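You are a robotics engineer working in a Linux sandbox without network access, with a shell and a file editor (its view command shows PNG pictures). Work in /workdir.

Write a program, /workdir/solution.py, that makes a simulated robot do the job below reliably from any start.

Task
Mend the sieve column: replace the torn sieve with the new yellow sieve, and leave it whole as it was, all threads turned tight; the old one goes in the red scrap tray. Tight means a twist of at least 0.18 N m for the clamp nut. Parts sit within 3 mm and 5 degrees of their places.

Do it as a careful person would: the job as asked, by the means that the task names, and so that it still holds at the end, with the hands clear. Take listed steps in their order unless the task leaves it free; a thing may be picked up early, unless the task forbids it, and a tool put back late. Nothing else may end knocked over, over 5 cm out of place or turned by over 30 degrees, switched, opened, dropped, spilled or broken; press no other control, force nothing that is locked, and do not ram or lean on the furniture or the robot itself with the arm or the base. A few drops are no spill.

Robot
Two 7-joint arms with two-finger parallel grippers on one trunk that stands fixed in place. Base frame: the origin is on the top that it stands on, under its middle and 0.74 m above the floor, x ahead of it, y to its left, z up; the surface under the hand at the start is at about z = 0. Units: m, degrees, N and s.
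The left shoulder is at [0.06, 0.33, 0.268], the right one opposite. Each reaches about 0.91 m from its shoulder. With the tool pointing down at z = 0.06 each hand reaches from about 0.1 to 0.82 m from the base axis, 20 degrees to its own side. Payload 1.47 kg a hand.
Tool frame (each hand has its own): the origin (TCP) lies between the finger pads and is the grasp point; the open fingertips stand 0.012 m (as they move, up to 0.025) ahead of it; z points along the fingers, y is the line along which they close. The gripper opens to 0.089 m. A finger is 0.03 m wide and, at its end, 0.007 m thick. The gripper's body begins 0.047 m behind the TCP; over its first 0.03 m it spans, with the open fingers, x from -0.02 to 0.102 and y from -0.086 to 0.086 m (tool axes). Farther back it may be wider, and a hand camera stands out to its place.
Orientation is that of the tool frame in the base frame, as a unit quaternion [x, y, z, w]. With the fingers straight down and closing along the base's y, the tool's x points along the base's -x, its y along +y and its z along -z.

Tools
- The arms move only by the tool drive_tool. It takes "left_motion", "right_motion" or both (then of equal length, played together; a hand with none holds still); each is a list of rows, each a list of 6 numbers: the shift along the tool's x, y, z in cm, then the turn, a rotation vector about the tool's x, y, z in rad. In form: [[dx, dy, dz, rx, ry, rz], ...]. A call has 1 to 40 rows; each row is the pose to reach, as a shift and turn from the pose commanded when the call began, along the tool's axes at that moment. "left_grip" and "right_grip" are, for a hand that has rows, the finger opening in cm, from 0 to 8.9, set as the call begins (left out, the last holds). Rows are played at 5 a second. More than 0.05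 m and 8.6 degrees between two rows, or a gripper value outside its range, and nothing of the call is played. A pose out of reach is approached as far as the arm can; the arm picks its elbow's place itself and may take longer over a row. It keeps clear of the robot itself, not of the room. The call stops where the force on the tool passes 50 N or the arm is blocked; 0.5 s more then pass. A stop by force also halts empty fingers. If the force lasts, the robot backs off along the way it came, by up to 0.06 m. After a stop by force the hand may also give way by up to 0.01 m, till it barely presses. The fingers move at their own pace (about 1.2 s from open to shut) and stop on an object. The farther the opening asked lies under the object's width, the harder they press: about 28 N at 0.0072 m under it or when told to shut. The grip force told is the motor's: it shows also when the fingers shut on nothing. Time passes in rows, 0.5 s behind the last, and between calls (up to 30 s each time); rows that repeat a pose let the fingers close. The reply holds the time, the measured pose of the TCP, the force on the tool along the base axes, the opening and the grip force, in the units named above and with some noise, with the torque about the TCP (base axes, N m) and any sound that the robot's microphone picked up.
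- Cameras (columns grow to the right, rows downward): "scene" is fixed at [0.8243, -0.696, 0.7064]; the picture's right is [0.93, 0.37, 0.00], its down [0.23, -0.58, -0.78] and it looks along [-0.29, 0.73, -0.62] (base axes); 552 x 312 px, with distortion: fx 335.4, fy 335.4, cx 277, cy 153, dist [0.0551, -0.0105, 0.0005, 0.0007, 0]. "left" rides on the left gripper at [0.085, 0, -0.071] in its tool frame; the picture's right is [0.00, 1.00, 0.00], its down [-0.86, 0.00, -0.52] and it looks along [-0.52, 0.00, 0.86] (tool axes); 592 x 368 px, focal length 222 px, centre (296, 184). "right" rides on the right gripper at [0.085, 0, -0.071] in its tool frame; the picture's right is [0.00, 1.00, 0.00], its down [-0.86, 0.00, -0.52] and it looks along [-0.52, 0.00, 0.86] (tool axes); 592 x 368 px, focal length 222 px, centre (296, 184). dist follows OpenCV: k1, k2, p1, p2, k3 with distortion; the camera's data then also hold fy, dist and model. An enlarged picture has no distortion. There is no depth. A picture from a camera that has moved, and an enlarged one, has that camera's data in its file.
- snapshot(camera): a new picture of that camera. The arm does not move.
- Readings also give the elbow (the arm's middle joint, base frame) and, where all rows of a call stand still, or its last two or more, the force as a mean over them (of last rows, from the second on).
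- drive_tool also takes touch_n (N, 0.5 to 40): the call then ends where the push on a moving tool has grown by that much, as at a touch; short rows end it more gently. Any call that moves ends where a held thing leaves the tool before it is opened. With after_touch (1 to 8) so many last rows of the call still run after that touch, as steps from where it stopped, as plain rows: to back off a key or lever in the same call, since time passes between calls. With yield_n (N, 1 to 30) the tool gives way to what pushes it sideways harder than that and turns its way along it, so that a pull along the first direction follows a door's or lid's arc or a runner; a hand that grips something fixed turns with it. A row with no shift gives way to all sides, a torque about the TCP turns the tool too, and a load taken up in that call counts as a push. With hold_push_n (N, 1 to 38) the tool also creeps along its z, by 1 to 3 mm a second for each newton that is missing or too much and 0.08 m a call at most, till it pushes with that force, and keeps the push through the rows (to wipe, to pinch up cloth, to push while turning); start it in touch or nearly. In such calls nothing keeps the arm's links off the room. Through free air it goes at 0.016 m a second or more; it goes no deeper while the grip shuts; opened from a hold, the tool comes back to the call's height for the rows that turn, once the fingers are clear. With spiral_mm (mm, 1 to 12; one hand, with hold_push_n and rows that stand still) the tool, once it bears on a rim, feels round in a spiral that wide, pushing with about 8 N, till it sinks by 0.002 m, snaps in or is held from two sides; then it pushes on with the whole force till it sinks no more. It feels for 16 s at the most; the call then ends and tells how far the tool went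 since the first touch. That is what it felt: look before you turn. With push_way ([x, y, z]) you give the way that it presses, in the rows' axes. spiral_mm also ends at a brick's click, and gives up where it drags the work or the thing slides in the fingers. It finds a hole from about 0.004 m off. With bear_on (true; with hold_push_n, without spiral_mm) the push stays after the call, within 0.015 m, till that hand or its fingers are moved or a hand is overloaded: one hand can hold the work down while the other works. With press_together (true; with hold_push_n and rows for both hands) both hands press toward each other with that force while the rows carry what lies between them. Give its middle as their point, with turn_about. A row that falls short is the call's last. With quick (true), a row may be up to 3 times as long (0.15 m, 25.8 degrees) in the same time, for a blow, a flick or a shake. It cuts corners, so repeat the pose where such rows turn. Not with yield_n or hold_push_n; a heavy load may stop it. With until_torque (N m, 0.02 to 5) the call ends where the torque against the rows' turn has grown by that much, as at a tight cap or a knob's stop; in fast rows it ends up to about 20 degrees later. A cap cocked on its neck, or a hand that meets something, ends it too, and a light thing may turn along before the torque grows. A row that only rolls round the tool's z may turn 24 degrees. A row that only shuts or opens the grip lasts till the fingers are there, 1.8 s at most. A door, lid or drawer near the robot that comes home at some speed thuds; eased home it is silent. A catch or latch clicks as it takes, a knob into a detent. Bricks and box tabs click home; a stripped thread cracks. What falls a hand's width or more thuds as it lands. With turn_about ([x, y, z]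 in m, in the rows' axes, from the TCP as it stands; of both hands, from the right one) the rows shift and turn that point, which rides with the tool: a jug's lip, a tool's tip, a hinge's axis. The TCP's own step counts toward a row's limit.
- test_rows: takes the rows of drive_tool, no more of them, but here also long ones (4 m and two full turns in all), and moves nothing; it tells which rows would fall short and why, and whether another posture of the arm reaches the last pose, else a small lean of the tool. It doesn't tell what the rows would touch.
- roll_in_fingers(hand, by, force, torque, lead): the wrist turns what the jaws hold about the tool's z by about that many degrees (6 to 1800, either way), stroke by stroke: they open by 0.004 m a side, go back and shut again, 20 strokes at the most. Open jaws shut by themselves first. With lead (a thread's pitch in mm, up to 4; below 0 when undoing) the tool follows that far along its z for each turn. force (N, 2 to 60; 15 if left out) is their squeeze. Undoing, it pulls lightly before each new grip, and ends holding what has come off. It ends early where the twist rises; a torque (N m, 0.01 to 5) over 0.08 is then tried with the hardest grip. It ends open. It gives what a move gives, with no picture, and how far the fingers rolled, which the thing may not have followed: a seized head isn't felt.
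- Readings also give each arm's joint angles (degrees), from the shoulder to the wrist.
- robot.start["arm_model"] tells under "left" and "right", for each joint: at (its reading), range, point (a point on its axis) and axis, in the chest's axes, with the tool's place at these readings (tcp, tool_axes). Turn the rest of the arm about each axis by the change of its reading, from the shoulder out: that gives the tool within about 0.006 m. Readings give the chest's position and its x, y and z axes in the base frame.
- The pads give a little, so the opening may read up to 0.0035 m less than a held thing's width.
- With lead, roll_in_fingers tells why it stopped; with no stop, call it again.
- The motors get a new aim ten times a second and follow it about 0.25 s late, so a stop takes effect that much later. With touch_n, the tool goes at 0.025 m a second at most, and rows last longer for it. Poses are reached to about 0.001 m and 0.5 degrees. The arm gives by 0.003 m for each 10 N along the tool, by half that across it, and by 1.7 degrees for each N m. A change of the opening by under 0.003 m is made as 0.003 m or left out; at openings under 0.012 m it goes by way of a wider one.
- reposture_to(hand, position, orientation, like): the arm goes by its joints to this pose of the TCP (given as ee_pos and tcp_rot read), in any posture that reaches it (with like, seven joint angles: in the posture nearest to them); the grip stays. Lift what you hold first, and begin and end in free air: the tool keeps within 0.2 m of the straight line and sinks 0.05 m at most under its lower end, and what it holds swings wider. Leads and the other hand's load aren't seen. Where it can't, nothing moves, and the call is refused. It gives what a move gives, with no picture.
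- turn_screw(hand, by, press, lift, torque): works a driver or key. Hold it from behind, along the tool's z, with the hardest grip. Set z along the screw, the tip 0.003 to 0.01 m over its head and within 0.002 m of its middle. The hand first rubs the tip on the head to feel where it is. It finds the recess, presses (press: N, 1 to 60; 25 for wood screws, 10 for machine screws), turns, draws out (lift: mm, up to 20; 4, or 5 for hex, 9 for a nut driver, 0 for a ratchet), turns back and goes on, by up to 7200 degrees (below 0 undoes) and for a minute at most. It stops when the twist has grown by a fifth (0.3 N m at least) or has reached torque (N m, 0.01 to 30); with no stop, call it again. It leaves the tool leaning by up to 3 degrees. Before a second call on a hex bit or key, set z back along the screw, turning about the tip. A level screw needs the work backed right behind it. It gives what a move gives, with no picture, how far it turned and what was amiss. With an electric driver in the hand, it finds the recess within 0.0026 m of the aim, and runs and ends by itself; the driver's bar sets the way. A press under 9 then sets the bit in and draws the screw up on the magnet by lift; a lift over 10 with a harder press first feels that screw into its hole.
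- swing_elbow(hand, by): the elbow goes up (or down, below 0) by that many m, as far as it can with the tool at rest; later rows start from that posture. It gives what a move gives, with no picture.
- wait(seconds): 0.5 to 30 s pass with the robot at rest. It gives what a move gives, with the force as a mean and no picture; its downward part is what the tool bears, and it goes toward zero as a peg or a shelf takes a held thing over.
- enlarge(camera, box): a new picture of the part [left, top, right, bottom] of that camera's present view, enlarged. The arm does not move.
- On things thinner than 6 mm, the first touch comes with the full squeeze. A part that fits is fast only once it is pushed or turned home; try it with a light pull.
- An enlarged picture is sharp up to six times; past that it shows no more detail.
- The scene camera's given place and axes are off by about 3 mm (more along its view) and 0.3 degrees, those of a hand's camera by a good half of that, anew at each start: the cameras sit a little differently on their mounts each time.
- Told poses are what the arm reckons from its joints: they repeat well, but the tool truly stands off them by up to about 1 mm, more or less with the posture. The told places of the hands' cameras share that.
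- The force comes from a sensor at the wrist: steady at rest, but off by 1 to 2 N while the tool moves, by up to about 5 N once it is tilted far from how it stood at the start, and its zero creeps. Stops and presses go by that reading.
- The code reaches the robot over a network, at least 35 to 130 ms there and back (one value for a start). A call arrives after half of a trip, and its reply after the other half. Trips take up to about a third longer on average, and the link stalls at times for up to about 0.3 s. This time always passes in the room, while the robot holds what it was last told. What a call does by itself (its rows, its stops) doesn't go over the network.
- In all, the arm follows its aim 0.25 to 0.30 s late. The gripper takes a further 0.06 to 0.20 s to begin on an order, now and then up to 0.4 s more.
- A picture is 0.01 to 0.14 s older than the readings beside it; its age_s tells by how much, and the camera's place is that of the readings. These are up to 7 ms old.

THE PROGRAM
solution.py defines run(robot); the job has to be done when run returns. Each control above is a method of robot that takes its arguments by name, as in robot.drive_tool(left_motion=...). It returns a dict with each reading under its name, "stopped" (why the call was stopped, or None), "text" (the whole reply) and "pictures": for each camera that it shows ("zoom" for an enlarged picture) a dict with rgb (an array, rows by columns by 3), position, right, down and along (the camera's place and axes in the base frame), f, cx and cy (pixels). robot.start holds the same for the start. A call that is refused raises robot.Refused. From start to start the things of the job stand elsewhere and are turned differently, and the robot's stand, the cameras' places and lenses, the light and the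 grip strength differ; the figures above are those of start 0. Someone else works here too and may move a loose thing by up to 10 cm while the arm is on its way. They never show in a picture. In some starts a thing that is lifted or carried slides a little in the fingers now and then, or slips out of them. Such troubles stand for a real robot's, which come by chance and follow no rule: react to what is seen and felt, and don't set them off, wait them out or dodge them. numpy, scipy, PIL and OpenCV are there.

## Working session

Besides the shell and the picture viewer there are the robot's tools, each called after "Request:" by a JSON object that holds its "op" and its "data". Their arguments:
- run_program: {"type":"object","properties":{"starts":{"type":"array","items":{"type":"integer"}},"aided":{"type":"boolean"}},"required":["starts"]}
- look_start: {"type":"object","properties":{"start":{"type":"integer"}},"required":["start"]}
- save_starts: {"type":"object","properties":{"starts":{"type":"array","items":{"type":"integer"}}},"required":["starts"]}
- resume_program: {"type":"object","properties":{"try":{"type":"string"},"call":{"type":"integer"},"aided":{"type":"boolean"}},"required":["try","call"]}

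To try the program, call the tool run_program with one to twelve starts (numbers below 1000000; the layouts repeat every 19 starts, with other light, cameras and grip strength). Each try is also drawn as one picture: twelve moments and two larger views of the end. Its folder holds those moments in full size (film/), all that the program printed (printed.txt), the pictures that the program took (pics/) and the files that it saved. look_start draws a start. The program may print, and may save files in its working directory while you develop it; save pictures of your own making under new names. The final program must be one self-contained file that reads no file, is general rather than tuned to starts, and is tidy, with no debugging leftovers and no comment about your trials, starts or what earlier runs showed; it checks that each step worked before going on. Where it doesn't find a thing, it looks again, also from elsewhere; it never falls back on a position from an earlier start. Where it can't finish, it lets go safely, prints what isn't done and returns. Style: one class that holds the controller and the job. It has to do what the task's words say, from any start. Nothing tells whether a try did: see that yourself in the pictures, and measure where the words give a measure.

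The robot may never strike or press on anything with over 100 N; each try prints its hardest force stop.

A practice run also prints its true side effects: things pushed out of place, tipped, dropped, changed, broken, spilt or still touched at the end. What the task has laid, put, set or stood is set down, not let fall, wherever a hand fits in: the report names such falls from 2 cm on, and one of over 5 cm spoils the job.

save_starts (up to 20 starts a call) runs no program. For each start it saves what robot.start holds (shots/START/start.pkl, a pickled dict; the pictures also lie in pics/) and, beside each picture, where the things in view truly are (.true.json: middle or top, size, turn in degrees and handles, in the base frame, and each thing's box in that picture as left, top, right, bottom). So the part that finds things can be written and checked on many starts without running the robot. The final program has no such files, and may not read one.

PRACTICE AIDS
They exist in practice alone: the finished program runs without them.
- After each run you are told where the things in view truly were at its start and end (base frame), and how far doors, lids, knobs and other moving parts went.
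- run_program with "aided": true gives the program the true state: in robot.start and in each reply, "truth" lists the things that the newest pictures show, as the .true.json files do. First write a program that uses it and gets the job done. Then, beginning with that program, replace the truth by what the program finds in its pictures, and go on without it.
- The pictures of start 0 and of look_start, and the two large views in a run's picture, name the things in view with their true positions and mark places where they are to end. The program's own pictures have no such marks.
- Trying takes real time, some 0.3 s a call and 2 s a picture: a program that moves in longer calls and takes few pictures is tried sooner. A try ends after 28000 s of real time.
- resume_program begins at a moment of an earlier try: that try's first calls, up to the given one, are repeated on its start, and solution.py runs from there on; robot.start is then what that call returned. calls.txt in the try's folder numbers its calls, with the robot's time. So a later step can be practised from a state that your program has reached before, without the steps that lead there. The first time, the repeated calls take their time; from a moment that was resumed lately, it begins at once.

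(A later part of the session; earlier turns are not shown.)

```bash
cd /workdir; wc -l p1.py p2.py p9.py; cat p2.py
```

```text
  492 p1.py
 1140 p2.py
   77 p9.py
 1709 total


# ---------------------------------------------------------------- the robot and the job

SIDES = {'right': -1, 'left': 1}
SHOULDERS = {hand: np.array([.06, side * .33, .268]) for hand, side in SIDES.items()}
REST = {hand: np.array([.33, side * .42, .34]) for hand, side in SIDES.items()}
WINDING = (30, 330)     # the tool's yaw against the arm's bearing, as far as the wrist turns
LEAN = (-35, 60)        # how far the tool may lean near the table, with its camera down or up
PITCH = .00125          # of the rods' thread
THREAD = .0084          # how far a nut rises till it is free
TORQUE = .45            # the twist that the nuts are tightened with
LABEL = 29              # half the angle that a sieve's label spans
CELL = .004
TABLE = grid((.1, .8), (-.64, .64), CELL)


# Upright, a part is gripped `width` wide with the fingertips `tip` above its foot; on its way down it meets the
# clamp `entry` above its seat and comes to rest `rest` above it. Fallen, it lies at one of the tilts `lies`, is
# gripped `girth` wide at `waist` above its foot, and may be let go at the tilts `stages` on its way back up.
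# Pictures tell its turn about those of its axes that `turns` marks, and its colour on the circles `paint`.
KINDS = {'nut': dict(shape=NUT, width=.0276, tip=.003, entry=.014, rest=.008,
                     lies=(0, 57, 90, 180), girth=.0276, waist=.0145, stages=(0, 57, 90, 105, 180),
                     turns=(1, 1, 0), paint=((.009, .011), (.009, .018))),
         'bar': dict(shape=BAR, width=.0238, tip=.002, entry=.024, rest=0,
                     lies=(0,), girth=.0238, waist=.005, stages=(0,),
                     turns=(0, 1, 1), paint=()),
         'cover': dict(shape=COVER, width=.026, tip=.0105, entry=.005, rest=0,
                       lies=(0, 141, 180), girth=.0596, waist=.0065, stages=(0, 25, 50, 135, 180),
                       turns=(1, 1, 0), paint=((.024, .005), (.008, .015))),
         'sieve': dict(shape=SIEVE, width=.06, tip=.0085, entry=.006, rest=0,
                       lies=(0, 90, 180), girth=.06, waist=.018, stages=(0, 20, 40, 90, 105, 180),
                       turns=(1, 1, 0), paint=((.029, .01), (.029, .026)))}


def cells(points):
    """Where the points lie on a map of the table, as columns and rows."""
    return (points[..., 1::-1] - TABLE[0, 0, 1::-1]) / CELL


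def depth_into(mask):
    """For each cell of a map, how far it lies inside the mask; below zero outside."""
    return (CELL * (ndimage.distance_transform_edt(mask) - ndimage.distance_transform_edt(~mask))).astype(np.float32)


def make_thing(name, shape, **more):
    return SimpleNamespace(name=name, shape=shape, skin=skin(shape), T=None, lost=True, **more)


def make_part(name, kind, seat, colour=None):
    """A loose part whose seat is given in the clamp's frame."""
    return make_thing(name, kind=kind, colour=colour, seat=pose(seat), seated=False, screwed=kind == 'nut',
                      label_known=False, fell=False, **KINDS[kind])


def heights(part, T=None):
    """The heights of the part's lowest and highest point."""
    z = apply(part.T if T is None else T, part.skin)[:, 2]
    return z.min(), z.max()


def middle(part, T=None):
    return apply(part.T if T is None else T, part.skin[:, 2].max() / 2 * UP)


def overhead(place):
    """How high the hand has to get over a place on the table, or over one on the column."""
    return np.r_[place[:2], max(place[2] + .08, .245) if place[2] > .07 else .13]


def lying(part, pitch, yaw):
    """The pose in which the part, tipped toward `yaw`, touches the ground with its middle over the origin."""
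    T = pose(yaw=yaw) @ turned(ACROSS, pitch)
    return shifted(T, -middle(part, T) * (1, 1, 0) - heights(part, T)[0] * UP)


def attitudes(part, pitches, yaws):
    return [lying(part, pitch, yaw) for pitch in pitches for yaw in (yaws if pitch % 180 or part.kind == 'bar' else [0])]


class SieveJob:
    """Drives the robot, one hand at a time, and keeps track of where the things are.

    A step that doesn't go as it should raises RuntimeError; the hand then lets go, looks again and retries.
    """

    def __init__(self, robot):
        self.robot = robot
        self.reading = robot.start
        self.hand = 'left'
        self.aims = {hand: self.tool(hand) for hand in SHOULDERS}
        self.lenses = {hand: make_view(robot.start['pictures'][hand], hand, np.zeros(6), []) for hand in SHOULDERS}
        self.cameras = {hand: inverse(self.aims[hand]) @ lens.told for hand, lens in self.lenses.items()}
        self.mounts = {}
        self.load = self.hold = None
        self.table = np.zeros(TABLE.shape[:2], bool)
        self.ground = self.table.copy()
        self.tall_distance = np.ones(self.table.shape, np.float32)
        self.edge_distance = self.tall_distance.copy()

        self.clamp = make_thing('clamp', BASE)
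        self.tray = make_thing('scrap tray', TRAY)
        self.nuts = [make_part('clamp nut', 'nut', (x, 0, .169), 'dark') for x in (-ROD, ROD)]
        self.bar = make_part('clamp bar', 'bar', (0, 0, .159))
        self.cover = make_part('sieve cover', 'cover', (0, 0, .135), 'dark')
        self.red = make_part('red sieve', 'sieve', (0, 0, .11), 'red')
        self.torn = make_part('torn sieve', 'sieve', (0, 0, .086), 'yellow')
        self.new = make_part('yellow sieve', 'sieve', (0, 0, .086), 'yellow')
        self.parts = [self.new, self.torn, self.red, self.cover, self.bar] + self.nuts

    # ------------------------------------------------------------ readings and calls

    def call(self, control, **arguments):
        try:
            self.reading = getattr(self.robot, control)(**arguments)
        except self.robot.Refused as refusal:
            raise RuntimeError(f'{control} was refused: {refusal}')
        if self.load:
            self.load.T = self.tool() @ self.hold
        return self.reading['stopped'] or ''

    def tool(self, hand=None):
        hand = hand or self.hand
        T = pose(self.reading[f'{hand}_ee_pos'])
        T[:3, :3] = Rotation.from_quat(self.reading[f'{hand}_tcp_rot']).as_matrix()
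        return T

    def opening(self, hand=None):
        return self.reading[f'{hand or self.hand}_opening']

    def joints(self):
        return self.reading[f'{self.hand}_joint angles']

    @property
    def aim(self):
        """The pose that the working hand was last told."""
        return self.aims[self.hand]

    @aim.setter
    def aim(self, T):
        self.aims[self.hand] = T

    def things(self, *but):
        return [t for t in [self.clamp, self.tray] + self.parts if not t.lost and not any(t is b for b in but)]

    # ------------------------------------------------------------ reach and clearance

    def bearing(self, position, hand=None):
        return heading(position - SHOULDERS[hand or self.hand])

    def winding(self, T):
        return (tool_yaw(T) - self.bearing(T[:3, 3])) % 360

    def reach_left(self, T, hand=None):
        """How much farther the arm could stretch at this tool pose."""
        arm = T[:3, 3] - .247 * T[:3, 2] - SHOULDERS[hand or self.hand]
        along = arm @ T[:3, 2]
        return .645 - np.hypot(along, norm(arm - along * T[:3, 2]) - .076)

    def reachable(self, T):
        return self.reach_left(T) > 0 and WINDING[0] <= self.winding(T) <= WINDING[1]

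    def spare_reach(self, hand, *positions):
        return min(self.reach_left(pointing_down(p, 0), hand) for p in positions)

    def forearm(self, T):
        """Points round the wrist and the end of the forearm."""
        wrist = T[:3, 3] - .247 * T[:3, 2]
        way = SHOULDERS[self.hand] + .25 * UP - wrist
        return np.vstack([wrist + along * way / norm(way) + block((.045,) * 3, .045) for along in (.03, .12)])

    def clearance(self, poses, opening, but=None, hold=None, floor=-.001):
        """The least gap between the hand at these poses, with `but` held at `hold`, and the other things."""
        shape = gripper(opening)
        points = skin(shape, .009)
        if hold is not None:
            points = np.vstack([points, apply(hold, but.skin)])
        world = np.vstack([apply(T, points) for T in poses] + [self.forearm(T) for T in poses if tilt(T) < 160])
        if world[:, 2].min() < floor:
            return -.1
        low = world[world[:, 2] < .28]
        gap = .006 + .2 * lookup(self.tall_distance, cells(low)).min(initial=1)
        for thing in self.things(but):
            local = apply(inverse(thing.T), world)
            near = local[((local > thing.skin.min(0) - .03) & (local < thing.skin.max(0) + .03)).all(1)]
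            gap = min(gap, distance(thing.shape, near).min(initial=1))
            outer = apply(thing.T, thing.skin)
            seen = np.vstack([apply(inverse(T), outer) for T in poses])
            gap = min(gap, distance(shape, seen[(seen[:, 2] < .05) & (np.abs(seen[:, :2]) < .13).all(1)]).min(initial=1))
        return gap

    @staticmethod
    def cheapest(options, gap_of, least=.001):
        """Of (cost, option) pairs, the option that is best once a narrow gap is added to its cost."""
        best, best_cost = None, np.inf
        for cost, option in sorted(options, key=lambda pair: pair[0])[:400]:
            if cost >= best_cost:
                break
            gap = gap_of(option)
            cost += 60 * max(0, .012 - gap)
            if gap > least and cost < best_cost:
                best, best_cost = option, cost
        return best

    # ------------------------------------------------------------ moving

    def line(self, start, goal, step=.04):
        """Tool poses from start to goal; the wrist takes the way round that it has room for."""
        windings = self.winding(start), self.winding(goal)
        turn = windings[1] - windings[0] + wrap(self.bearing(goal[:3, 3]) - self.bearing(start[:3, 3]))
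        if abs(wrap(turn)) < 10:
            turn = wrap(turn)
        first, last = (np.r_[T[:3, 3], swing(-UP, T[:3, 2])] for T in (start, goal))
        angle = np.hypot(turn, np.degrees(norm(last[3:] - first[3:])))
        count = int(max(norm(last[:3] - first[:3]) / step, angle / 8)) + 1
        yaw = tool_yaw(start)
        return [pointing_down((first + share * (last - first))[:3], yaw + share * turn,
                              (first + share * (last - first))[3:]) for share in np.arange(1, count + 1) / count]

    def rows(self, path):
        rows, turn = [], np.zeros(3)
        for T in path:
            step = inverse(self.aim) @ T
            vector = Rotation.from_matrix(step[:3, :3]).as_rotvec()
            turn = vector * (1 - 2 * np.pi / norm(vector)) if norm(vector - turn) > np.pi else vector
            rows.append(np.r_[100 * step[:3, 3], turn].round(6).tolist())
        return {f'{self.hand}_motion': rows}

    def drive(self, path, grip=None, **options):
        """Plays the poses. Returns whether a touch or a twist that was asked for ended the move."""
        if grip is not None:
            options[f'{self.hand}_grip'] = 100 * grip
        for first in range(0, len(path), 40):
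            stretch = path[first:first + 40]
            stopped = self.call('drive_tool', **self.rows(stretch), **options)
            if not stopped and ('out of reach' in self.reading['text'] or norm((self.tool() - stretch[-1])[:3, 3]) > .012):
                stopped = 'the arm fell short'
            if not stopped:
                self.aim = stretch[-1]
            elif "row's line" in stopped:
                way = stretch[-1][:3, 3] - self.aim[:3, 3]
                self.aim = shifted(self.aim, way * (way @ (self.tool() - self.aim)[:3, 3]) / (way @ way + 1e-12))
                return True
            else:
                self.aim = self.tool()
                if 'torque grew' in stopped:
                    return True
                if 'left the tool' in stopped and self.load:
                    self.lose_load()
                raise RuntimeError(stopped)
            if self.load and self.opening() < .004:
                self.lose_load()
        return False

    def glide(self, goal, step=.02, touch=None):
        """Moves straight; with `touch`, only till the push has grown by so much."""
        return self.drive(self.line(self.aim, goal, step), **({'touch_n': touch} if touch else {}))

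    def roll(self, degrees, advance=0., grip=None, **options):
        """Sets the fingers, then turns about the tool's z and advances along it."""
        count = int(abs(degrees) / 23.9) + 1
        path = [self.aim @ pose(advance * share * UP, degrees * share) for share in np.arange(1, count + 1) / count]
        return self.drive([self.aim] * (5 if grip is not None else 0) + path, grip, **options)

    def set_fingers(self, opening):
        self.drive([self.aim] * 5, opening)

    def route(self, start, goal, opening, part=None, hold=None):
        """The corners of a way up, across and down, no higher than the things on it ask for."""
        def gap_of(corners):
            across = corners[:1] + self.line(*corners, .01)
            if min(self.reach_left(T) for T in across) < min(0, self.reach_left(start)) - .002:
                return -1
            return self.clearance(across, opening, part, hold, floor) - .004

        lowest, floor = min(start[2, 3], goal[2, 3]), .04 if norm((goal - start)[:2, 3]) > .06 else .009
        least = min(.002, *(self.clearance([T], opening, part, hold, -1) for T in (start, goal))) - .006
        corners = self.cheapest([(height - lowest, [shifted(T, max(0, height - T[2, 3]) * UP) for T in (start, goal)])
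                                 for height in np.arange(lowest, max(lowest + .01, .38), .02)], gap_of, least)
        if corners is None:
            raise RuntimeError('there is no clear way for the hand')
        return [start] + corners + [goal]

    def along(self, corners, step):
        return [T for a, b in zip(corners, corners[1:]) if np.abs(a - b).max() > 1e-6 for T in self.line(a, b, step)]

    def raise_elbow(self):
        """Left alone, the elbow drifts to one side till the shoulder meets its stop."""
        if abs(self.joints()[2]) > 25:
            self.call('swing_elbow', hand=self.hand, by=.2)
        if abs(self.joints()[2]) > 30 and tilt(self.aim) > 175 \
                and self.clearance([self.aim], self.opening(), self.load, self.hold, .012) > .012:
            like = np.array(self.joints()) * (0, 1, 0, 1, 0, 1, 1)
            like[0] = -SIDES[self.hand] * self.bearing(self.aim[:3, 3])
            self.call('reposture_to', hand=self.hand, position=self.aim[:3, 3].tolist(), like=like.tolist(),
                      orientation=Rotation.from_matrix(self.aim[:3, :3]).as_quat().tolist())

    def travel(self, goal, opening=None):
        self.raise_elbow()
        corners = self.route(self.aim, goal, max(self.opening(), opening or 0), self.load, self.hold)
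        self.drive(self.along(corners, .025 if self.load else .04) + [goal], opening)
        for _ in range(2):
< truncated lines 308-831 >
...efore = self.before(grasp)
            path = self.along(self.route(self.aim, before, part.girth + .018) + [grasp]
                              + self.route(before, shifted(there, .036 * UP), part.girth, part, hold) + [there], .04)
            rows = self.rows(path[::-(len(path) // 40 + 1)][::-1])
            return 'every row is in reach' in self.robot.test_rows(**rows)['text']
        except (RuntimeError, self.robot.Refused):
            return False

    # ------------------------------------------------------------ handling

    def lose(self, part):
        part.lost, part.seated, part.label_known = True, False, False

    def lose_load(self):
        part, self.load, self.hold = self.load, None, None
        self.lose(part)
        part.fell = True
        raise RuntimeError(f'the {part.name} slipped out of the fingers')

    def take(self, part, grasp, width):
        """Grips the part, after a last look from close by, and lifts it clear of its place."""
        self.travel(self.before(grasp), width + .018)
        hold = inverse(grasp) @ part.T
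        if not self.measure(part):
            raise RuntimeError(f'the {part.name} has moved')
        grasp = part.T @ inverse(hold)
        self.glide(self.before(grasp))
        if self.glide(grasp, .005, touch=5):
            if (inverse(self.tool()) @ grasp)[2, 3] > .002:
                self.glide(self.before(grasp))
                raise RuntimeError(f'the fingers met something at the {part.name}')
            self.glide(shifted(self.tool(), .0015 * UP))
        self.set_fingers(0)
        if abs(self.opening() - width) > .005:
            raise RuntimeError(f'the fingers did not close on the {part.name}')
        hold = inverse(self.tool()) @ part.T
        hold[1, 3] = (inverse(grasp) @ part.T)[1, 3]
        foot = heights(part)[0]
        rise = max(.012, part.seat[2, 3] + part.entry + .006 - foot if foot > .06 else 0)
        self.load, self.hold = part, hold
        if self.glide(shifted(self.aim, rise * UP), .002, touch=5):
            self.glide(grasp, .002, touch=10)
            self.load = self.hold = None
            part.screwed = part.kind == 'nut'
            raise RuntimeError(f'the {part.name} does not come free')
        part.seated = part.screwed = False
        if tilt(grasp) < 170:
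            self.glide(shifted(self.before(grasp), rise * UP), .005, touch=8)
        self.measure_hold()

    def carry(self, goal, above):
        """Brings the load over its goal. Returns whether it is seen in the fingers there."""
        self.travel(shifted(goal @ inverse(self.hold), above * UP))
        return self.measure_hold()

    def lower(self, goal, touch):
        """Lowers the load toward the goal till it touches. Returns how high above the goal it then is."""
        self.glide(shifted(goal @ inverse(self.hold), -.004 * UP), .0015, touch)
        return self.load.T[2, 3] - goal[2, 3]

    def release(self):
        part, self.load, self.hold = self.load, None, None
        self.set_fingers(self.opening() + .018)
        self.glide(shifted(self.aim, .045 * UP))
        self.judge_seat(part)
        part.fell = False

    def set_down(self, goal):
        seen = self.carry(goal, .036)
        blocked = seen and self.glide(shifted(goal @ inverse(self.hold), .012 * UP), .004, touch=5)
        if blocked or (self.lower(goal, 3) > .0125 and seen):
            self.glide(shifted(self.aim, .02 * UP))
            self.table &= norm(TABLE - goal[:3, 3] * (1, 1, 0), axis=-1) > .04
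            raise RuntimeError(f'something is in the way of the {self.load.name}')
        self.release()

    def insert(self, goal):
        """Sets the load into its seat; where it catches on the edge, it tries a little to each side."""
        part = self.load
        seat = inverse(self.clamp.T) @ shifted(goal, part.rest * UP)
        entry = part.entry - part.rest
        aside = self.clamp.T[:3, 1] * (.03 if part.kind == 'bar' else 0)
        seen = self.carry(shifted(self.clamp.T @ seat, aside), entry + .015)
        self.measure_clamp()
        for nudge in [(0, 0, 0), *circle(.0013, 0, 4), (0, 0, 0), *circle(.0018, 0, 8)[1::2]]:
            goal = shifted(self.clamp.T @ seat, nudge)
            tool = goal @ inverse(self.hold)
            if not seen or self.clearance([tool, shifted(tool, .02 * UP)], self.opening(), part) < -.001:
                raise RuntimeError(f'the {part.name} sits too far askew in the fingers')
            self.glide(shifted(tool, max((self.aim - tool)[2, 3], entry + .005) * UP))
            self.glide(shifted(tool, (entry + .003) * UP))
            if self.lower(goal, 3) < .0028 or self.lower(goal, 4) < .0028:
                self.release()
                return
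            self.glide(shifted(tool, (entry + .008) * UP), .004)
            seen = self.measure_hold()
        raise RuntimeError(f'the {part.name} does not go home')

    def let_go(self):
        """Leaves the hand empty and raised; what it holds is set down on a free spot."""
        for _ in range(3):
            try:
                if self.load:
                    self.set_aside()
                elif self.aim[2, 3] < .25:
                    self.set_fingers(min(.089, max(.044, self.opening() + .012 * (self.opening() < .07))))
                    self.glide(shifted(self.aim, .05 * UP), .005, touch=10)
                return
            except RuntimeError:
                pass

    def set_aside(self):
        """Sets the load down on a free spot, in the resting attitude nearest to the one that it has."""
        part = self.load
        axis = part.T[:3, 2] * (1, 1, 0) + 1e-9 * AHEAD
        pitch = min(part.lies, key=lambda pitch: abs(pitch - tilt(part.T)))
        T = levelled(part.T, np.sin(np.radians(pitch)) * axis / norm(axis) + np.cos(np.radians(pitch)) * UP)
        T = pose(yaw=-heading(T[:3, 0])) @ shifted(T, -middle(part, T) * (1, 1, 0) - heights(part, T)[0] * UP)
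        goals = [goal @ T for spot in self.free_spots(part, part.T[:3, 3], [self.hand]) for goal in self.spins(part, spot)]
        options = [(norm((T - part.T)[:3, 3]) + abs(self.winding(T @ inverse(self.hold)) - self.winding(self.aim)) / 1000, T)
                   for T in goals if self.reachable(T @ inverse(self.hold))]
        goal = self.cheapest(options, lambda T: self.clearance([T @ inverse(self.hold)], self.opening() + .018, part), -1)
        if goal is None:
            raise RuntimeError(f'there is no room for the {part.name}')
        self.set_down(goal)

    # ------------------------------------------------------------ the nuts

    def rise_of(self, nut):
        return nut.T[2, 3] - nut.seat[2, 3]

    def nut_grasp(self, nut, yaw):
        height = self.rise_of(nut) + nut.tip + fingertip(nut.width)
        return pointing_down(apply(self.clamp.T @ nut.seat, height * UP), yaw)

    def come_round(self, nut, winding):
        """Brings the open fingers round the nut on its rod, with the wrist wound so far."""
        yaw = self.bearing(nut.T[:3, 3]) + winding
        self.travel(shifted(self.nut_grasp(nut, yaw), .035 * UP), .044)
        self.measure_clamp()
        self.glide(shifted(self.nut_grasp(nut, yaw), .03 * UP))
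        if self.glide(self.nut_grasp(nut, yaw), .005, touch=5):
            raise RuntimeError('the fingers met something at the clamp nut')

    def leave_nut(self):
        self.set_fingers(.044)
        self.glide(pointing_down(self.aim[:3, 3] + .04 * UP, tool_yaw(self.aim)))

    def spin(self, nut, turns):
        """Turns the nut stroke by stroke, down the rod till it meets the bar or (below 0) up."""
        stroke = np.sign(turns) * (WINDING[1] - WINDING[0] - 4)
        self.come_round(nut, 180 + stroke / 2)
        for done in range(int(np.ceil(turns * 360 / stroke))):
            if done:
                self.roll(-stroke, grip=.042)
                if done % 3 == 0:
                    self.measure_clamp()
                self.glide(self.nut_grasp(nut, tool_yaw(self.aim)))
            home = self.roll(stroke, PITCH * stroke / 360, 0, **({'until_torque': .1} if turns > 0 else {}))
            if abs(self.opening() - nut.width) > .005:
                raise RuntimeError('the fingers did not close on the clamp nut')
            if home:
                break
            rise = np.clip(self.rise_of(nut) - PITCH * stroke / 360, 0, THREAD)
            nut.T = shifted(nut.T, (rise - self.rise_of(nut)) * UP)
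        self.leave_nut()

    def unscrew(self, nut):
        self.spin(nut, -max(.8, (THREAD - self.rise_of(nut)) / PITCH + .3))
        nut.screwed = False

    def tighten(self, nut):
        """Runs the nut down its rod and tries it with the full torque."""
        nut.screwed = True
        if self.rise_of(nut) > .0012:
            self.spin(nut, min(3.2, self.rise_of(nut) / PITCH + 1))
            return False
        self.come_round(nut, 270)
        for _ in range(4):
            self.call('roll_in_fingers', hand=self.hand, by=180, force=30, torque=TORQUE, lead=1000 * PITCH)
            self.aim = self.tool()
            tight = 'rose to the torque' in self.reading['text']
            if tight:
                break
        self.leave_nut()
        return tight and self.measure(nut) and nut.seated and self.rise_of(nut) < .0012

    # ------------------------------------------------------------ the job

    def best_hand(self, *positions):
        """The hand that reaches all these positions best; the working hand is preferred."""
        return max(SIDES, key=lambda hand: min(self.spare_reach(hand, *positions), .045) + .015 * (hand == self.hand))

    def attend(self, part, goal=None):
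        """Brings the best hand over the part and looks at it. Returns whether that hand reaches the goal, too."""
        for _ in range(3):
            if part.lost:
                self.search(part)
            both = [overhead(place) for place in (middle(part), goal) if place is not None]
            reaches = self.spare_reach(self.best_hand(*both), *both) > 0
            self.use(self.best_hand(*both) if reaches else self.best_hand(both[0]))
            if self.hand not in self.mounts and max(place[2] for place in both) > .2 \
                    and self.spare_reach(self.hand, overhead(self.clamp.T[:3, 3] + .1 * UP)) > 0:
                self.calibrate()
            if self.locate(part):
                return reaches
        raise RuntimeError(f'the {part.name} does not stay where it is seen')

    def turn(self, part, spots, stages):
        """Takes a part that lies anyhow and sets it down at the best of the (penalty, tilt) stages."""
        grasp, goal = self.plan_turn(part, spots, stages)
        part.label_known = False
        self.take(part, grasp, part.girth)
        self.set_down(goal)
        if tilt(goal) > 1:
            self.lose(part)
            self.confirm(part, part.T)

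    def move(self, part, goals, put):
        """Takes the part to one of the (rank, pose) goals; if it lies badly, it is first set right."""
        choice = self.plan(part, goals)
        if choice:
            self.take(part, choice[0], part.width)
            put(choice[1])
        else:
            now = tilt(part.T)
            self.turn(part, self.free_spots(part, middle(part), [self.hand], 12, .05),
                      [(pitch / 150 + (pitch > 55) + 2 * (pitch > now - 10), pitch) for pitch in part.stages if pitch < now + 20])

    def park(self, part, near=None, hands=None):
        spots = self.free_spots(part, part.T[:3, 3] if near is None else near, hands or [self.hand])
        self.move(part, [(rank, T) for rank, spot in enumerate(spots) for T in self.spins(part, spot)], self.set_down)

    def take_off(self, part):
        """One step toward having the part off the clamp. Each such step returns whether its work is done."""
        self.attend(part)
        if not part.seated and heights(part)[1] < .075:
            return True
        if part.seated and part.screwed:
            self.unscrew(part)
        else:
            self.park(part)
        return False

    def scrap(self, part):
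        self.locate_tray()
        reaches = self.attend(part, self.tray.T[:3, 3])
        floor = shifted(self.tray.T, .004 * UP)
        if np.abs(apply(inverse(floor), middle(part))[:2]).max() < .052 and heights(part)[0] < .008 \
                and min(abs(tilt(part.T) - pitch) for pitch in part.lies) < 8 and not part.fell:
            return True
        if not reaches:
            self.park(part, floor[:3, 3], SIDES)
        elif tilt(part.T) < 20:
            self.move(part, [(0, T) for T in self.spins(part, floor)], self.set_down)
        else:
            self.turn(part, [floor], [(.3 * (pitch == 90), pitch) for pitch in part.lies])
        return False

    def put_on(self, part):
        reaches = self.attend(part, (self.clamp.T @ part.seat)[:3, 3])
        if part.kind == 'sieve' and tilt(part.T) < 20 and (part.seated or not part.label_known):
            self.read_label(part)
        seat = self.clamp.T @ part.seat
        if part.seated and (part.kind != 'sieve' or abs(heading((inverse(seat) @ part.T)[:3, 0])) < 3.3):
            return True
        if reaches:
            others = [] if part.kind == 'sieve' else self.spins(part, seat)[1:]
            self.move(part, [(0, seat)] + [(0 if part.kind == 'nut' else 20, T) for T in others], self.insert)
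        else:
            self.park(part, seat[:3, 3], SIDES)
        return False

    def screw_on(self, nut):
        if nut.seated:
            self.attend(nut)
            return nut.seated and self.tighten(nut)
        self.put_on(nut)
        return False

    def persist(self, step, part):
        trouble, setbacks = 'it took too many tries', 0
        for _ in range(30):
            try:
                if step(part):
                    return
            except RuntimeError as setback:
                trouble, setbacks = setback, setbacks + 1
                self.let_go()
                if setbacks > 12 or self.load:
                    break
        raise RuntimeError(trouble)

    def run(self):
        steps = [('take off', self.take_off, part) for part in self.nuts + [self.bar, self.cover, self.red]] \
            + [('scrap', self.scrap, self.torn)] \
            + [('put on', self.put_on, part) for part in (self.new, self.red, self.cover, self.bar)] \
            + [('screw on', self.screw_on, nut) for nut in self.nuts] \
            + [('check on', self.scrap, self.torn)]
        try:
            self.survey()
            while steps:
                self.persist(*steps[0][1:])
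                steps.pop(0)
        except (RuntimeError, LookupError) as trouble:
            print(f'Stopped: {trouble}. Not done: ' + ', '.join(f'{verb} the {part.name}' for verb, _, part in steps))
        self.let_go()
        try:
            self.withdraw()
        except RuntimeError as trouble:
            print(f'The hand is not back at rest: {trouble}')


def run(robot):
    SieveJob(robot).run()
```

```bash
cd /workdir; ls runs/022_start44; cat runs/022_start44/log.txt | cut -c1-220 | tail -120
```

```text
calls.txt
film
film.png
log.txt
map_dev.png
pics
printed.txt
solution.py
 290 p121  504.8   take left red sieve <0.6520 0.0071 0.0289 y-84.6 t0.0> 0.06
 291 p121  507.3    travel <0.6520 0.0071 0.0739 y-84.6 t0.0> [-0.5228 -0.634  -0.8352] q1237 [ 40  52 -19 116] elb 0.41
 292 p122  507.3       fit q0.84 1 [0.0252 0.4518 0.5872]
 292 p122  507.3       fit q0.86 1 [ 0.0703 -0.5391 -0.3165]
 292 p122  507.3    measure red sieve True <0.6521 0.0070 -0.0003 y150.0 t0.0>  TRUE d=[ 0.1 -1.  -0.3] yaw 147.0 tilt 0
 297 p123  514.7       fit q0.85 1 [-0.1829  0.2257 -0.0786]
 297 p123  514.7    measure_hold True [ 0.8569 -0.1614 28.9704] [-0.0049  0.0014 -1.    ] TRUE d=[ 0.5 -1.1 -0.2] yaw 147.0 tilt 0
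 297 p123  514.7   insert left <0.5553 -0.0674 0.1100 y140.4 t0.0>
 298 p123  518.3    travel <0.5554 -0.0681 0.1600 y-94.3 t0.3> [-0.2668 -0.1612 -0.0745] q1237 [ 52  37 -20 117] elb 0.47
 299 p124  518.3       fit q0.88 1 [ 0.3473  0.0041 -0.0958]
 299 p124  518.3    measure_hold True [ 0.8893  0.1849 29.0644] [-0.0076  0.0001 -1.    ] TRUE d=[ 0.3 -0.7 -0.2] yaw 140.0 tilt 0
 302 p127  518.3       fit q0.81 3 [ 0.2864 -0.6158  0.    ]
 302 p127  518.3    measure_clamp <0.5556 -0.0680 0.0000 y140.4 t0.0> TRUE d=[-0.4 -1.  -0. ] yaw 140.0 tilt 0 
 305 p127  523.0    lower 2.797e-05 [0.2, 0.4, 0.6] [ 0.1532 -0.2145]
 305 p127  523.0    release left
 307 p127  526.2  put_on -> False
 307 p127  526.2  put_on left red sieve
 310 p130  526.2      fit q0.79 3 [0.2358 0.2321 0.    ]
 310 p130  526.2   measure_clamp <0.5558 -0.0678 0.0000 y140.4 t0.0> TRUE d=[-0.2 -0.8 -0. ] yaw 140.0 tilt 0 
 311 p131  526.2      fit q0.86 1 [-0.3035  0.271   0.3223]
 311 p131  526.2      fit q0.83 1 [-0.0375 -0.9092 -0.7087]
 311 p131  526.2   measure red sieve True <0.5556 -0.0687 0.1096 y140.3 t0.0> seated TRUE d=[ 0.6 -0.7 -0.4] yaw 140.0 tilt 0
 311 p131  526.2   read_label left red sieve
 312 p131  529.0    travel <0.5779 -0.0296 0.1796 y-119.7 t0.0> [-0.0953 -0.3666  0.0584] q1237 [ 46  35 -16  89] elb 0.48
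 313 p132  529.0       fit q0.82 1 [0.0159 0.8628 0.3432]
 313 p132  529.0       fit q0.83 1 [-0.546  -0.7379 -0.5996]
 313 p132  529.0    measure red sieve True <0.5551 -0.0686 0.1094 y140.3 t0.0> seated TRUE d=[ 0.1 -0.6 -0.6] yaw 140.0 tilt 0
 314 p133  529.0  put_on -> True
 314 p133  529.0  put_on left sieve cover
 315 p133  532.8   travel <0.4236 -0.1489 0.2042 y-179.7 t0.0> [-0.9113  0.0698 -0.4737] q1237 [54 26 -2 52] elb 0.51
 316 p134  532.8      fit q0.84 1 [ 0.7825  0.3277 -0.1402]
 316 p134  532.8      fit q0.84 1 [0.0231 0.0334 0.0183]
 316 p134  532.8   measure sieve cover True <0.4244 -0.1485 0.0011 y134.9 t0.0>  TRUE d=[ 1.4 -0.5  0.6] yaw 135.0 tilt 0
 316 p134  532.8   plan -> (<0.4244 -0.1485 0.0366 y170.4 t0.0>,<0.5558 -0.0678 0.1350 y140.4 t0.0>)
 316 p134  532.8   take left sieve cover <0.4244 -0.1485 0.0366 y170.4 t0.0> 0.026
 317 p134  536.1    travel <0.4244 -0.1485 0.0816 y170.4 t0.0> [-1.0169  0.0087 -0.7518] q1237 [54 34 -2 43] elb 0.48
 318 p135  536.1       fit q0.85 1 [-0.5943  0.1892 -0.4326]
 318 p135  536.1       fit q0.85 1 [0.0351 0.0102 0.0588]
 318 p135  536.1    measure sieve cover True <0.4239 -0.1483 0.0007 y134.9 t0.0>  TRUE d=[ 0.9 -0.3  0.2] yaw 135.0 tilt 0
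 323 p136  543.7       fit q0.81 1 [-0.4995 -0.0418 -0.6991]
 323 p136  543.7    measure_hold True [ 0.1446  0.1245 36.0221] [ 0.0021  0.0022 -1.    ] TRUE d=[-0.4 -0.3  0.3] yaw 135.0 tilt 0
 323 p136  543.7   insert left <0.5558 -0.0678 0.1350 y140.4 t0.0>
 324 p136  543.7     STOP stopped in row 20 (left hand): the held thing left the tool; the commanded pose is now the measured 
 324 p136  543.7     HEARD : thud
 324 p136  548.8     !! travel the sieve cover slipped out of the fingers
 324 p136  548.8  let_go left
 324 p136  548.8  put_on left sieve cover
 324 p136  548.8   search left sieve cover
 327 p137  554.5    travel <0.5558 -0.0674 0.2700 y-98.7 t0.0> [-0.1017  0.4616  0.5   ] q1237 [ 48  35 -16 116] elb 0.48
 329 p138  558.4    travel <0.5558 -0.0674 0.2700 y141.3 t0.0> [-0.1017  0.4616 -0.7   ] q1237 [36 34  4  1] elb 0.48
 331 p139  562.5    travel <0.5558 -0.0674 0.2700 y21.3 t0.0> [ 0.3983  0.6616 -0.5   ] q1237 [  24   36   24 -113] elb 0.48
 332 p140  562.5    suspects 18 [1, 9, 10, 256, 269, 136, 138, 14] [[0.548, -0.066, 0.137]]
 332 p140  562.5    confirm left sieve cover <0.5459 -0.0665 0.1470 y0.0 t167.2>
 333 p140  576.3     travel <0.5485 -0.0665 0.2158 y21.3 t0.0> [-0.2506  0.8209 -0.2317] q1237 [  24   34   22 -113] elb 0.48
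 334 p141  576.3     recognise (<0.5463 -0.0682 0.1465 y-27.9 t158.2>,0.818) TRUE d=[ 2.5 -2.8 -1.2] yaw -146.0 tilt 180
 335 p141  581.5     travel <0.5505 -0.0688 0.2158 y111.3 t0.0> [ 0.3944 -0.1116  0.2052] q1237 [ 34  34   7 -27] elb 0.48
 336 p142  581.5     recognise (<0.5481 -0.0669 0.1502 y-30.6 t170.5>,0.7623) TRUE d=[ 1.1 -2.5  1.9] yaw -146.0 tilt 180
 336 p142  581.5    confirm -> True
 339 p145  581.5      fit q0.84 3 [-0.186   0.4309  0.    ]
 339 p145  581.5   measure_clamp <0.5556 -0.0674 0.0000 y140.5 t0.0> TRUE d=[-0.4 -0.4 -0. ] yaw 140.0 tilt 0 
 340 p146  581.5      fit q0.74 1 [ 0.2794  0.8813 -0.4132]
 340 p146  581.5   measure sieve cover True <0.5484 -0.0660 0.1498 y-39.6 t171.5>  TRUE d=[ 1.  -1.6  1.5] yaw -146.0 tilt 180
 340 p146  581.5   turn left sieve cover list10 list5
 341 p146  581.5      TEST every row is in reach
 341 p146  581.5     can_follow -> True
 341 p146  581.5    plan_turn -> (<0.5475 -0.0649 0.1540 y140.4 t169.1>,<0.6479 0.0150 0.0270 y120.0 t135.0>)
 341 p146  581.5    take left sieve cover <0.5475 -0.0649 0.1540 y140.4 t169.1> 0.0596
 342 p146  588.1     travel <0.5602 -0.0686 0.2227 y140.4 t169.1> [ 0.5079 -0.0903 -0.5412] q1237 [36 53  4 -1] elb 0.40
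 343 p147  588.1        fit q0.77 1 [-0.3708 -0.0534 -1.1575]
 343 p147  588.1     measure sieve cover True <0.5480 -0.0660 0.1487 y141.3 t172.3>  TRUE d=[ 1.2 -1.   0.3] yaw -146.0 tilt 180
 348 p148  596.8        fit q0.61 1 [-0.7875  0.5682  0.2972]
 348 p148  596.8     measure_hold True [1.3906 0.4359 5.216 ] [ 0.1939 -0.0048  0.981 ] TRUE d=[-0.6 -0.3 -1.4] yaw -147.0 tilt 179
 348 p148  596.8    set_down left <0.6479 0.0150 0.0270 y120.0 t135.0>
 349 p148  601.5     travel <0.6463 0.0188 0.0665 y119.8 t146.2> [-0.1066  0.3137 -0.3327] q1237 [  7  38  22 -69] elb 0.47
 350 p149  601.5        fit q0.69 1 [ 0.3306 -0.0378  0.275 ]
 350 p149  601.5     measure_hold True [6.5299 0.2261 4.0354] [ 0.1129 -0.0111  0.9935] TRUE d=[ 1.6 -3.1  1.7] yaw -163.0 tilt 136
 352 p149  606.2     !! set_down something is in the way of the sieve cover
 352 p149  606.2  let_go left
 352 p149  606.2   set_aside left
 352 p149  606.2    set_down left <0.6589 0.1811 0.0254 y135.0 t141.0>
 353 p149  606.2      SWING_ELBOW [  6  39  23 106  48  12 -85]
 355 p149  611.0     travel <0.6536 0.1867 0.0613 y134.7 t147.5> [-0.1405  0.0726  0.4829] q1237 [ -1  30  16 -83] elb 0.50
 356 p150  611.0        fit q0.75 1 [ 0.9938 -0.087   2.0406]
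 356 p150  611.0     measure_hold True [7.3518 0.4109 5.3679] [ 0.0295 -0.0133  0.9995] TRUE d=[ 3.2 -2.5  0.7] yaw -149.0 tilt 138
 358 p150  614.6     !! set_down something is in the way of the sieve cover
 358 p150  614.6   set_aside left
 358 p150  614.6    set_down left <0.4618 0.1830 0.0254 y75.1 t141.0>
 360 p150  620.8     travel <0.4647 0.1917 0.0612 y74.8 t142.7> [0.1464 0.1356 0.3635] q1237 [ -13   17   17 -134] elb 0.53
 361 p151  620.8        fit q0.77 1 [ 0.3981 -0.0714 -0.0926]
 361 p151  620.8     measure_hold True [7.2674 0.0074 5.4156] [ 0.0304 -0.0153  0.9994] TRUE d=[-0.5 -4.   0.9] yaw 152.0 tilt 133
 363 p151  624.0     !! set_down something is in the way of the sieve cover
 363 p151  624.0   set_aside left
 363 p151  624.0    set_down left <0.4411 0.0372 0.0254 y45.1 t141.0>
 364 p151  631.0     travel <0.4475 0.0435 0.0613 y44.7 t142.7> [-0.0429 -0.3083 -0.2364] q1237 [   1   30   24 -130] elb 0.50
 365 p152  631.0        fit q0.80 1 [-0.1143 -0.0423  0.4706]
 365 p152  631.0     measure_hold True [7.642  0.061  5.1103] [ 0.0318 -0.0157  0.9994] TRUE d=[-3.2 -3.4  0.8] yaw 122.0 tilt 133
 367 p152  634.4     !! set_down something is in the way of the sieve cover
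 367 p152  634.4  let_go left
 367 p152  634.4   set_aside left
 367 p152  634.4    set_down left <0.4138 -0.0930 0.0254 y75.1 t141.0>
 368 p152  641.6     travel <0.4163 -0.0842 0.0609 y74.8 t142.8> [-0.1922 -0.0421 -0.679 ] q1237 [   9   28   34 -109] elb 0.51
 369 p153  641.6        fit q0.80 1 [-0.235  -0.3204 -0.0049]
 369 p153  641.6     measure_hold True [7.9358 0.2015 5.338 ] [ 0.0305 -0.0151  0.9994] TRUE d=[-1.4 -4.3  0.7] yaw 152.0 tilt 134
 371 p153  645.0     !! set_down something is in the way of the sieve cover
 371 p153  645.0   set_aside left
 371 p153  645.0    set_down left <0.4035 -0.2257 0.0254 y60.2 t141.0>
 372 p153  645.0      SWING_ELBOW [  19   26   23  122   54   30 -113]
 373 p153  653.2     travel <0.4085 -0.2175 0.0609 y59.8 t142.8> [-0.4111 -0.466   0.3295] q1237 [ 29  44  25 -98] elb 0.45
 374 p154  653.2        fit q0.83 1 [ 0.263   0.3372 -0.1341]
 374 p154  653.2     measure_hold True [7.5171 0.1444 5.1887] [ 0.0304 -0.0156  0.9994] TRUE d=[-2.1 -4.2  0.7] yaw 137.0 tilt 134
 376 p154  656.4     !! set_down something is in the way of the sieve cover
 376 p154  656.4   set_aside left
 376 p154  656.4    set_down left <0.4685 -0.1544 0.0254 y-119.7 t141.0>
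 377 p154  664.5     travel <0.4639 -0.1622 0.0610 y-120.0 t142.8> [-0.1592 -0.2102 -0.5052] q1237 [ 75  67 -30 119] elb 0.34
 378 p155  664.5        fit q0.77 1 [-0.3707 -0.9052 -0.7636]
 378 p155  664.5     measure_hold True [6.2835 0.2773 5.21  ] [ 0.0338 -0.0146  0.9993] TRUE d=[1.5 2.9 0.2] yaw -42.0 tilt 133
 380 p155  668.0     !! set_down something is in the way of the sieve cover
 381 p155  668.0   SWING_ELBOW [ 71  65 -20  50 -14  86 122]
 383 p155  677.2  travel <0.3300 0.4200 0.3400 y-141.6 t0.0> [ 0.5 -0.8 -0.7] q1237 [ 53 -60 -39  61] elb 0.45
 383 p155  677.2  END real 1362 cpu 78
```

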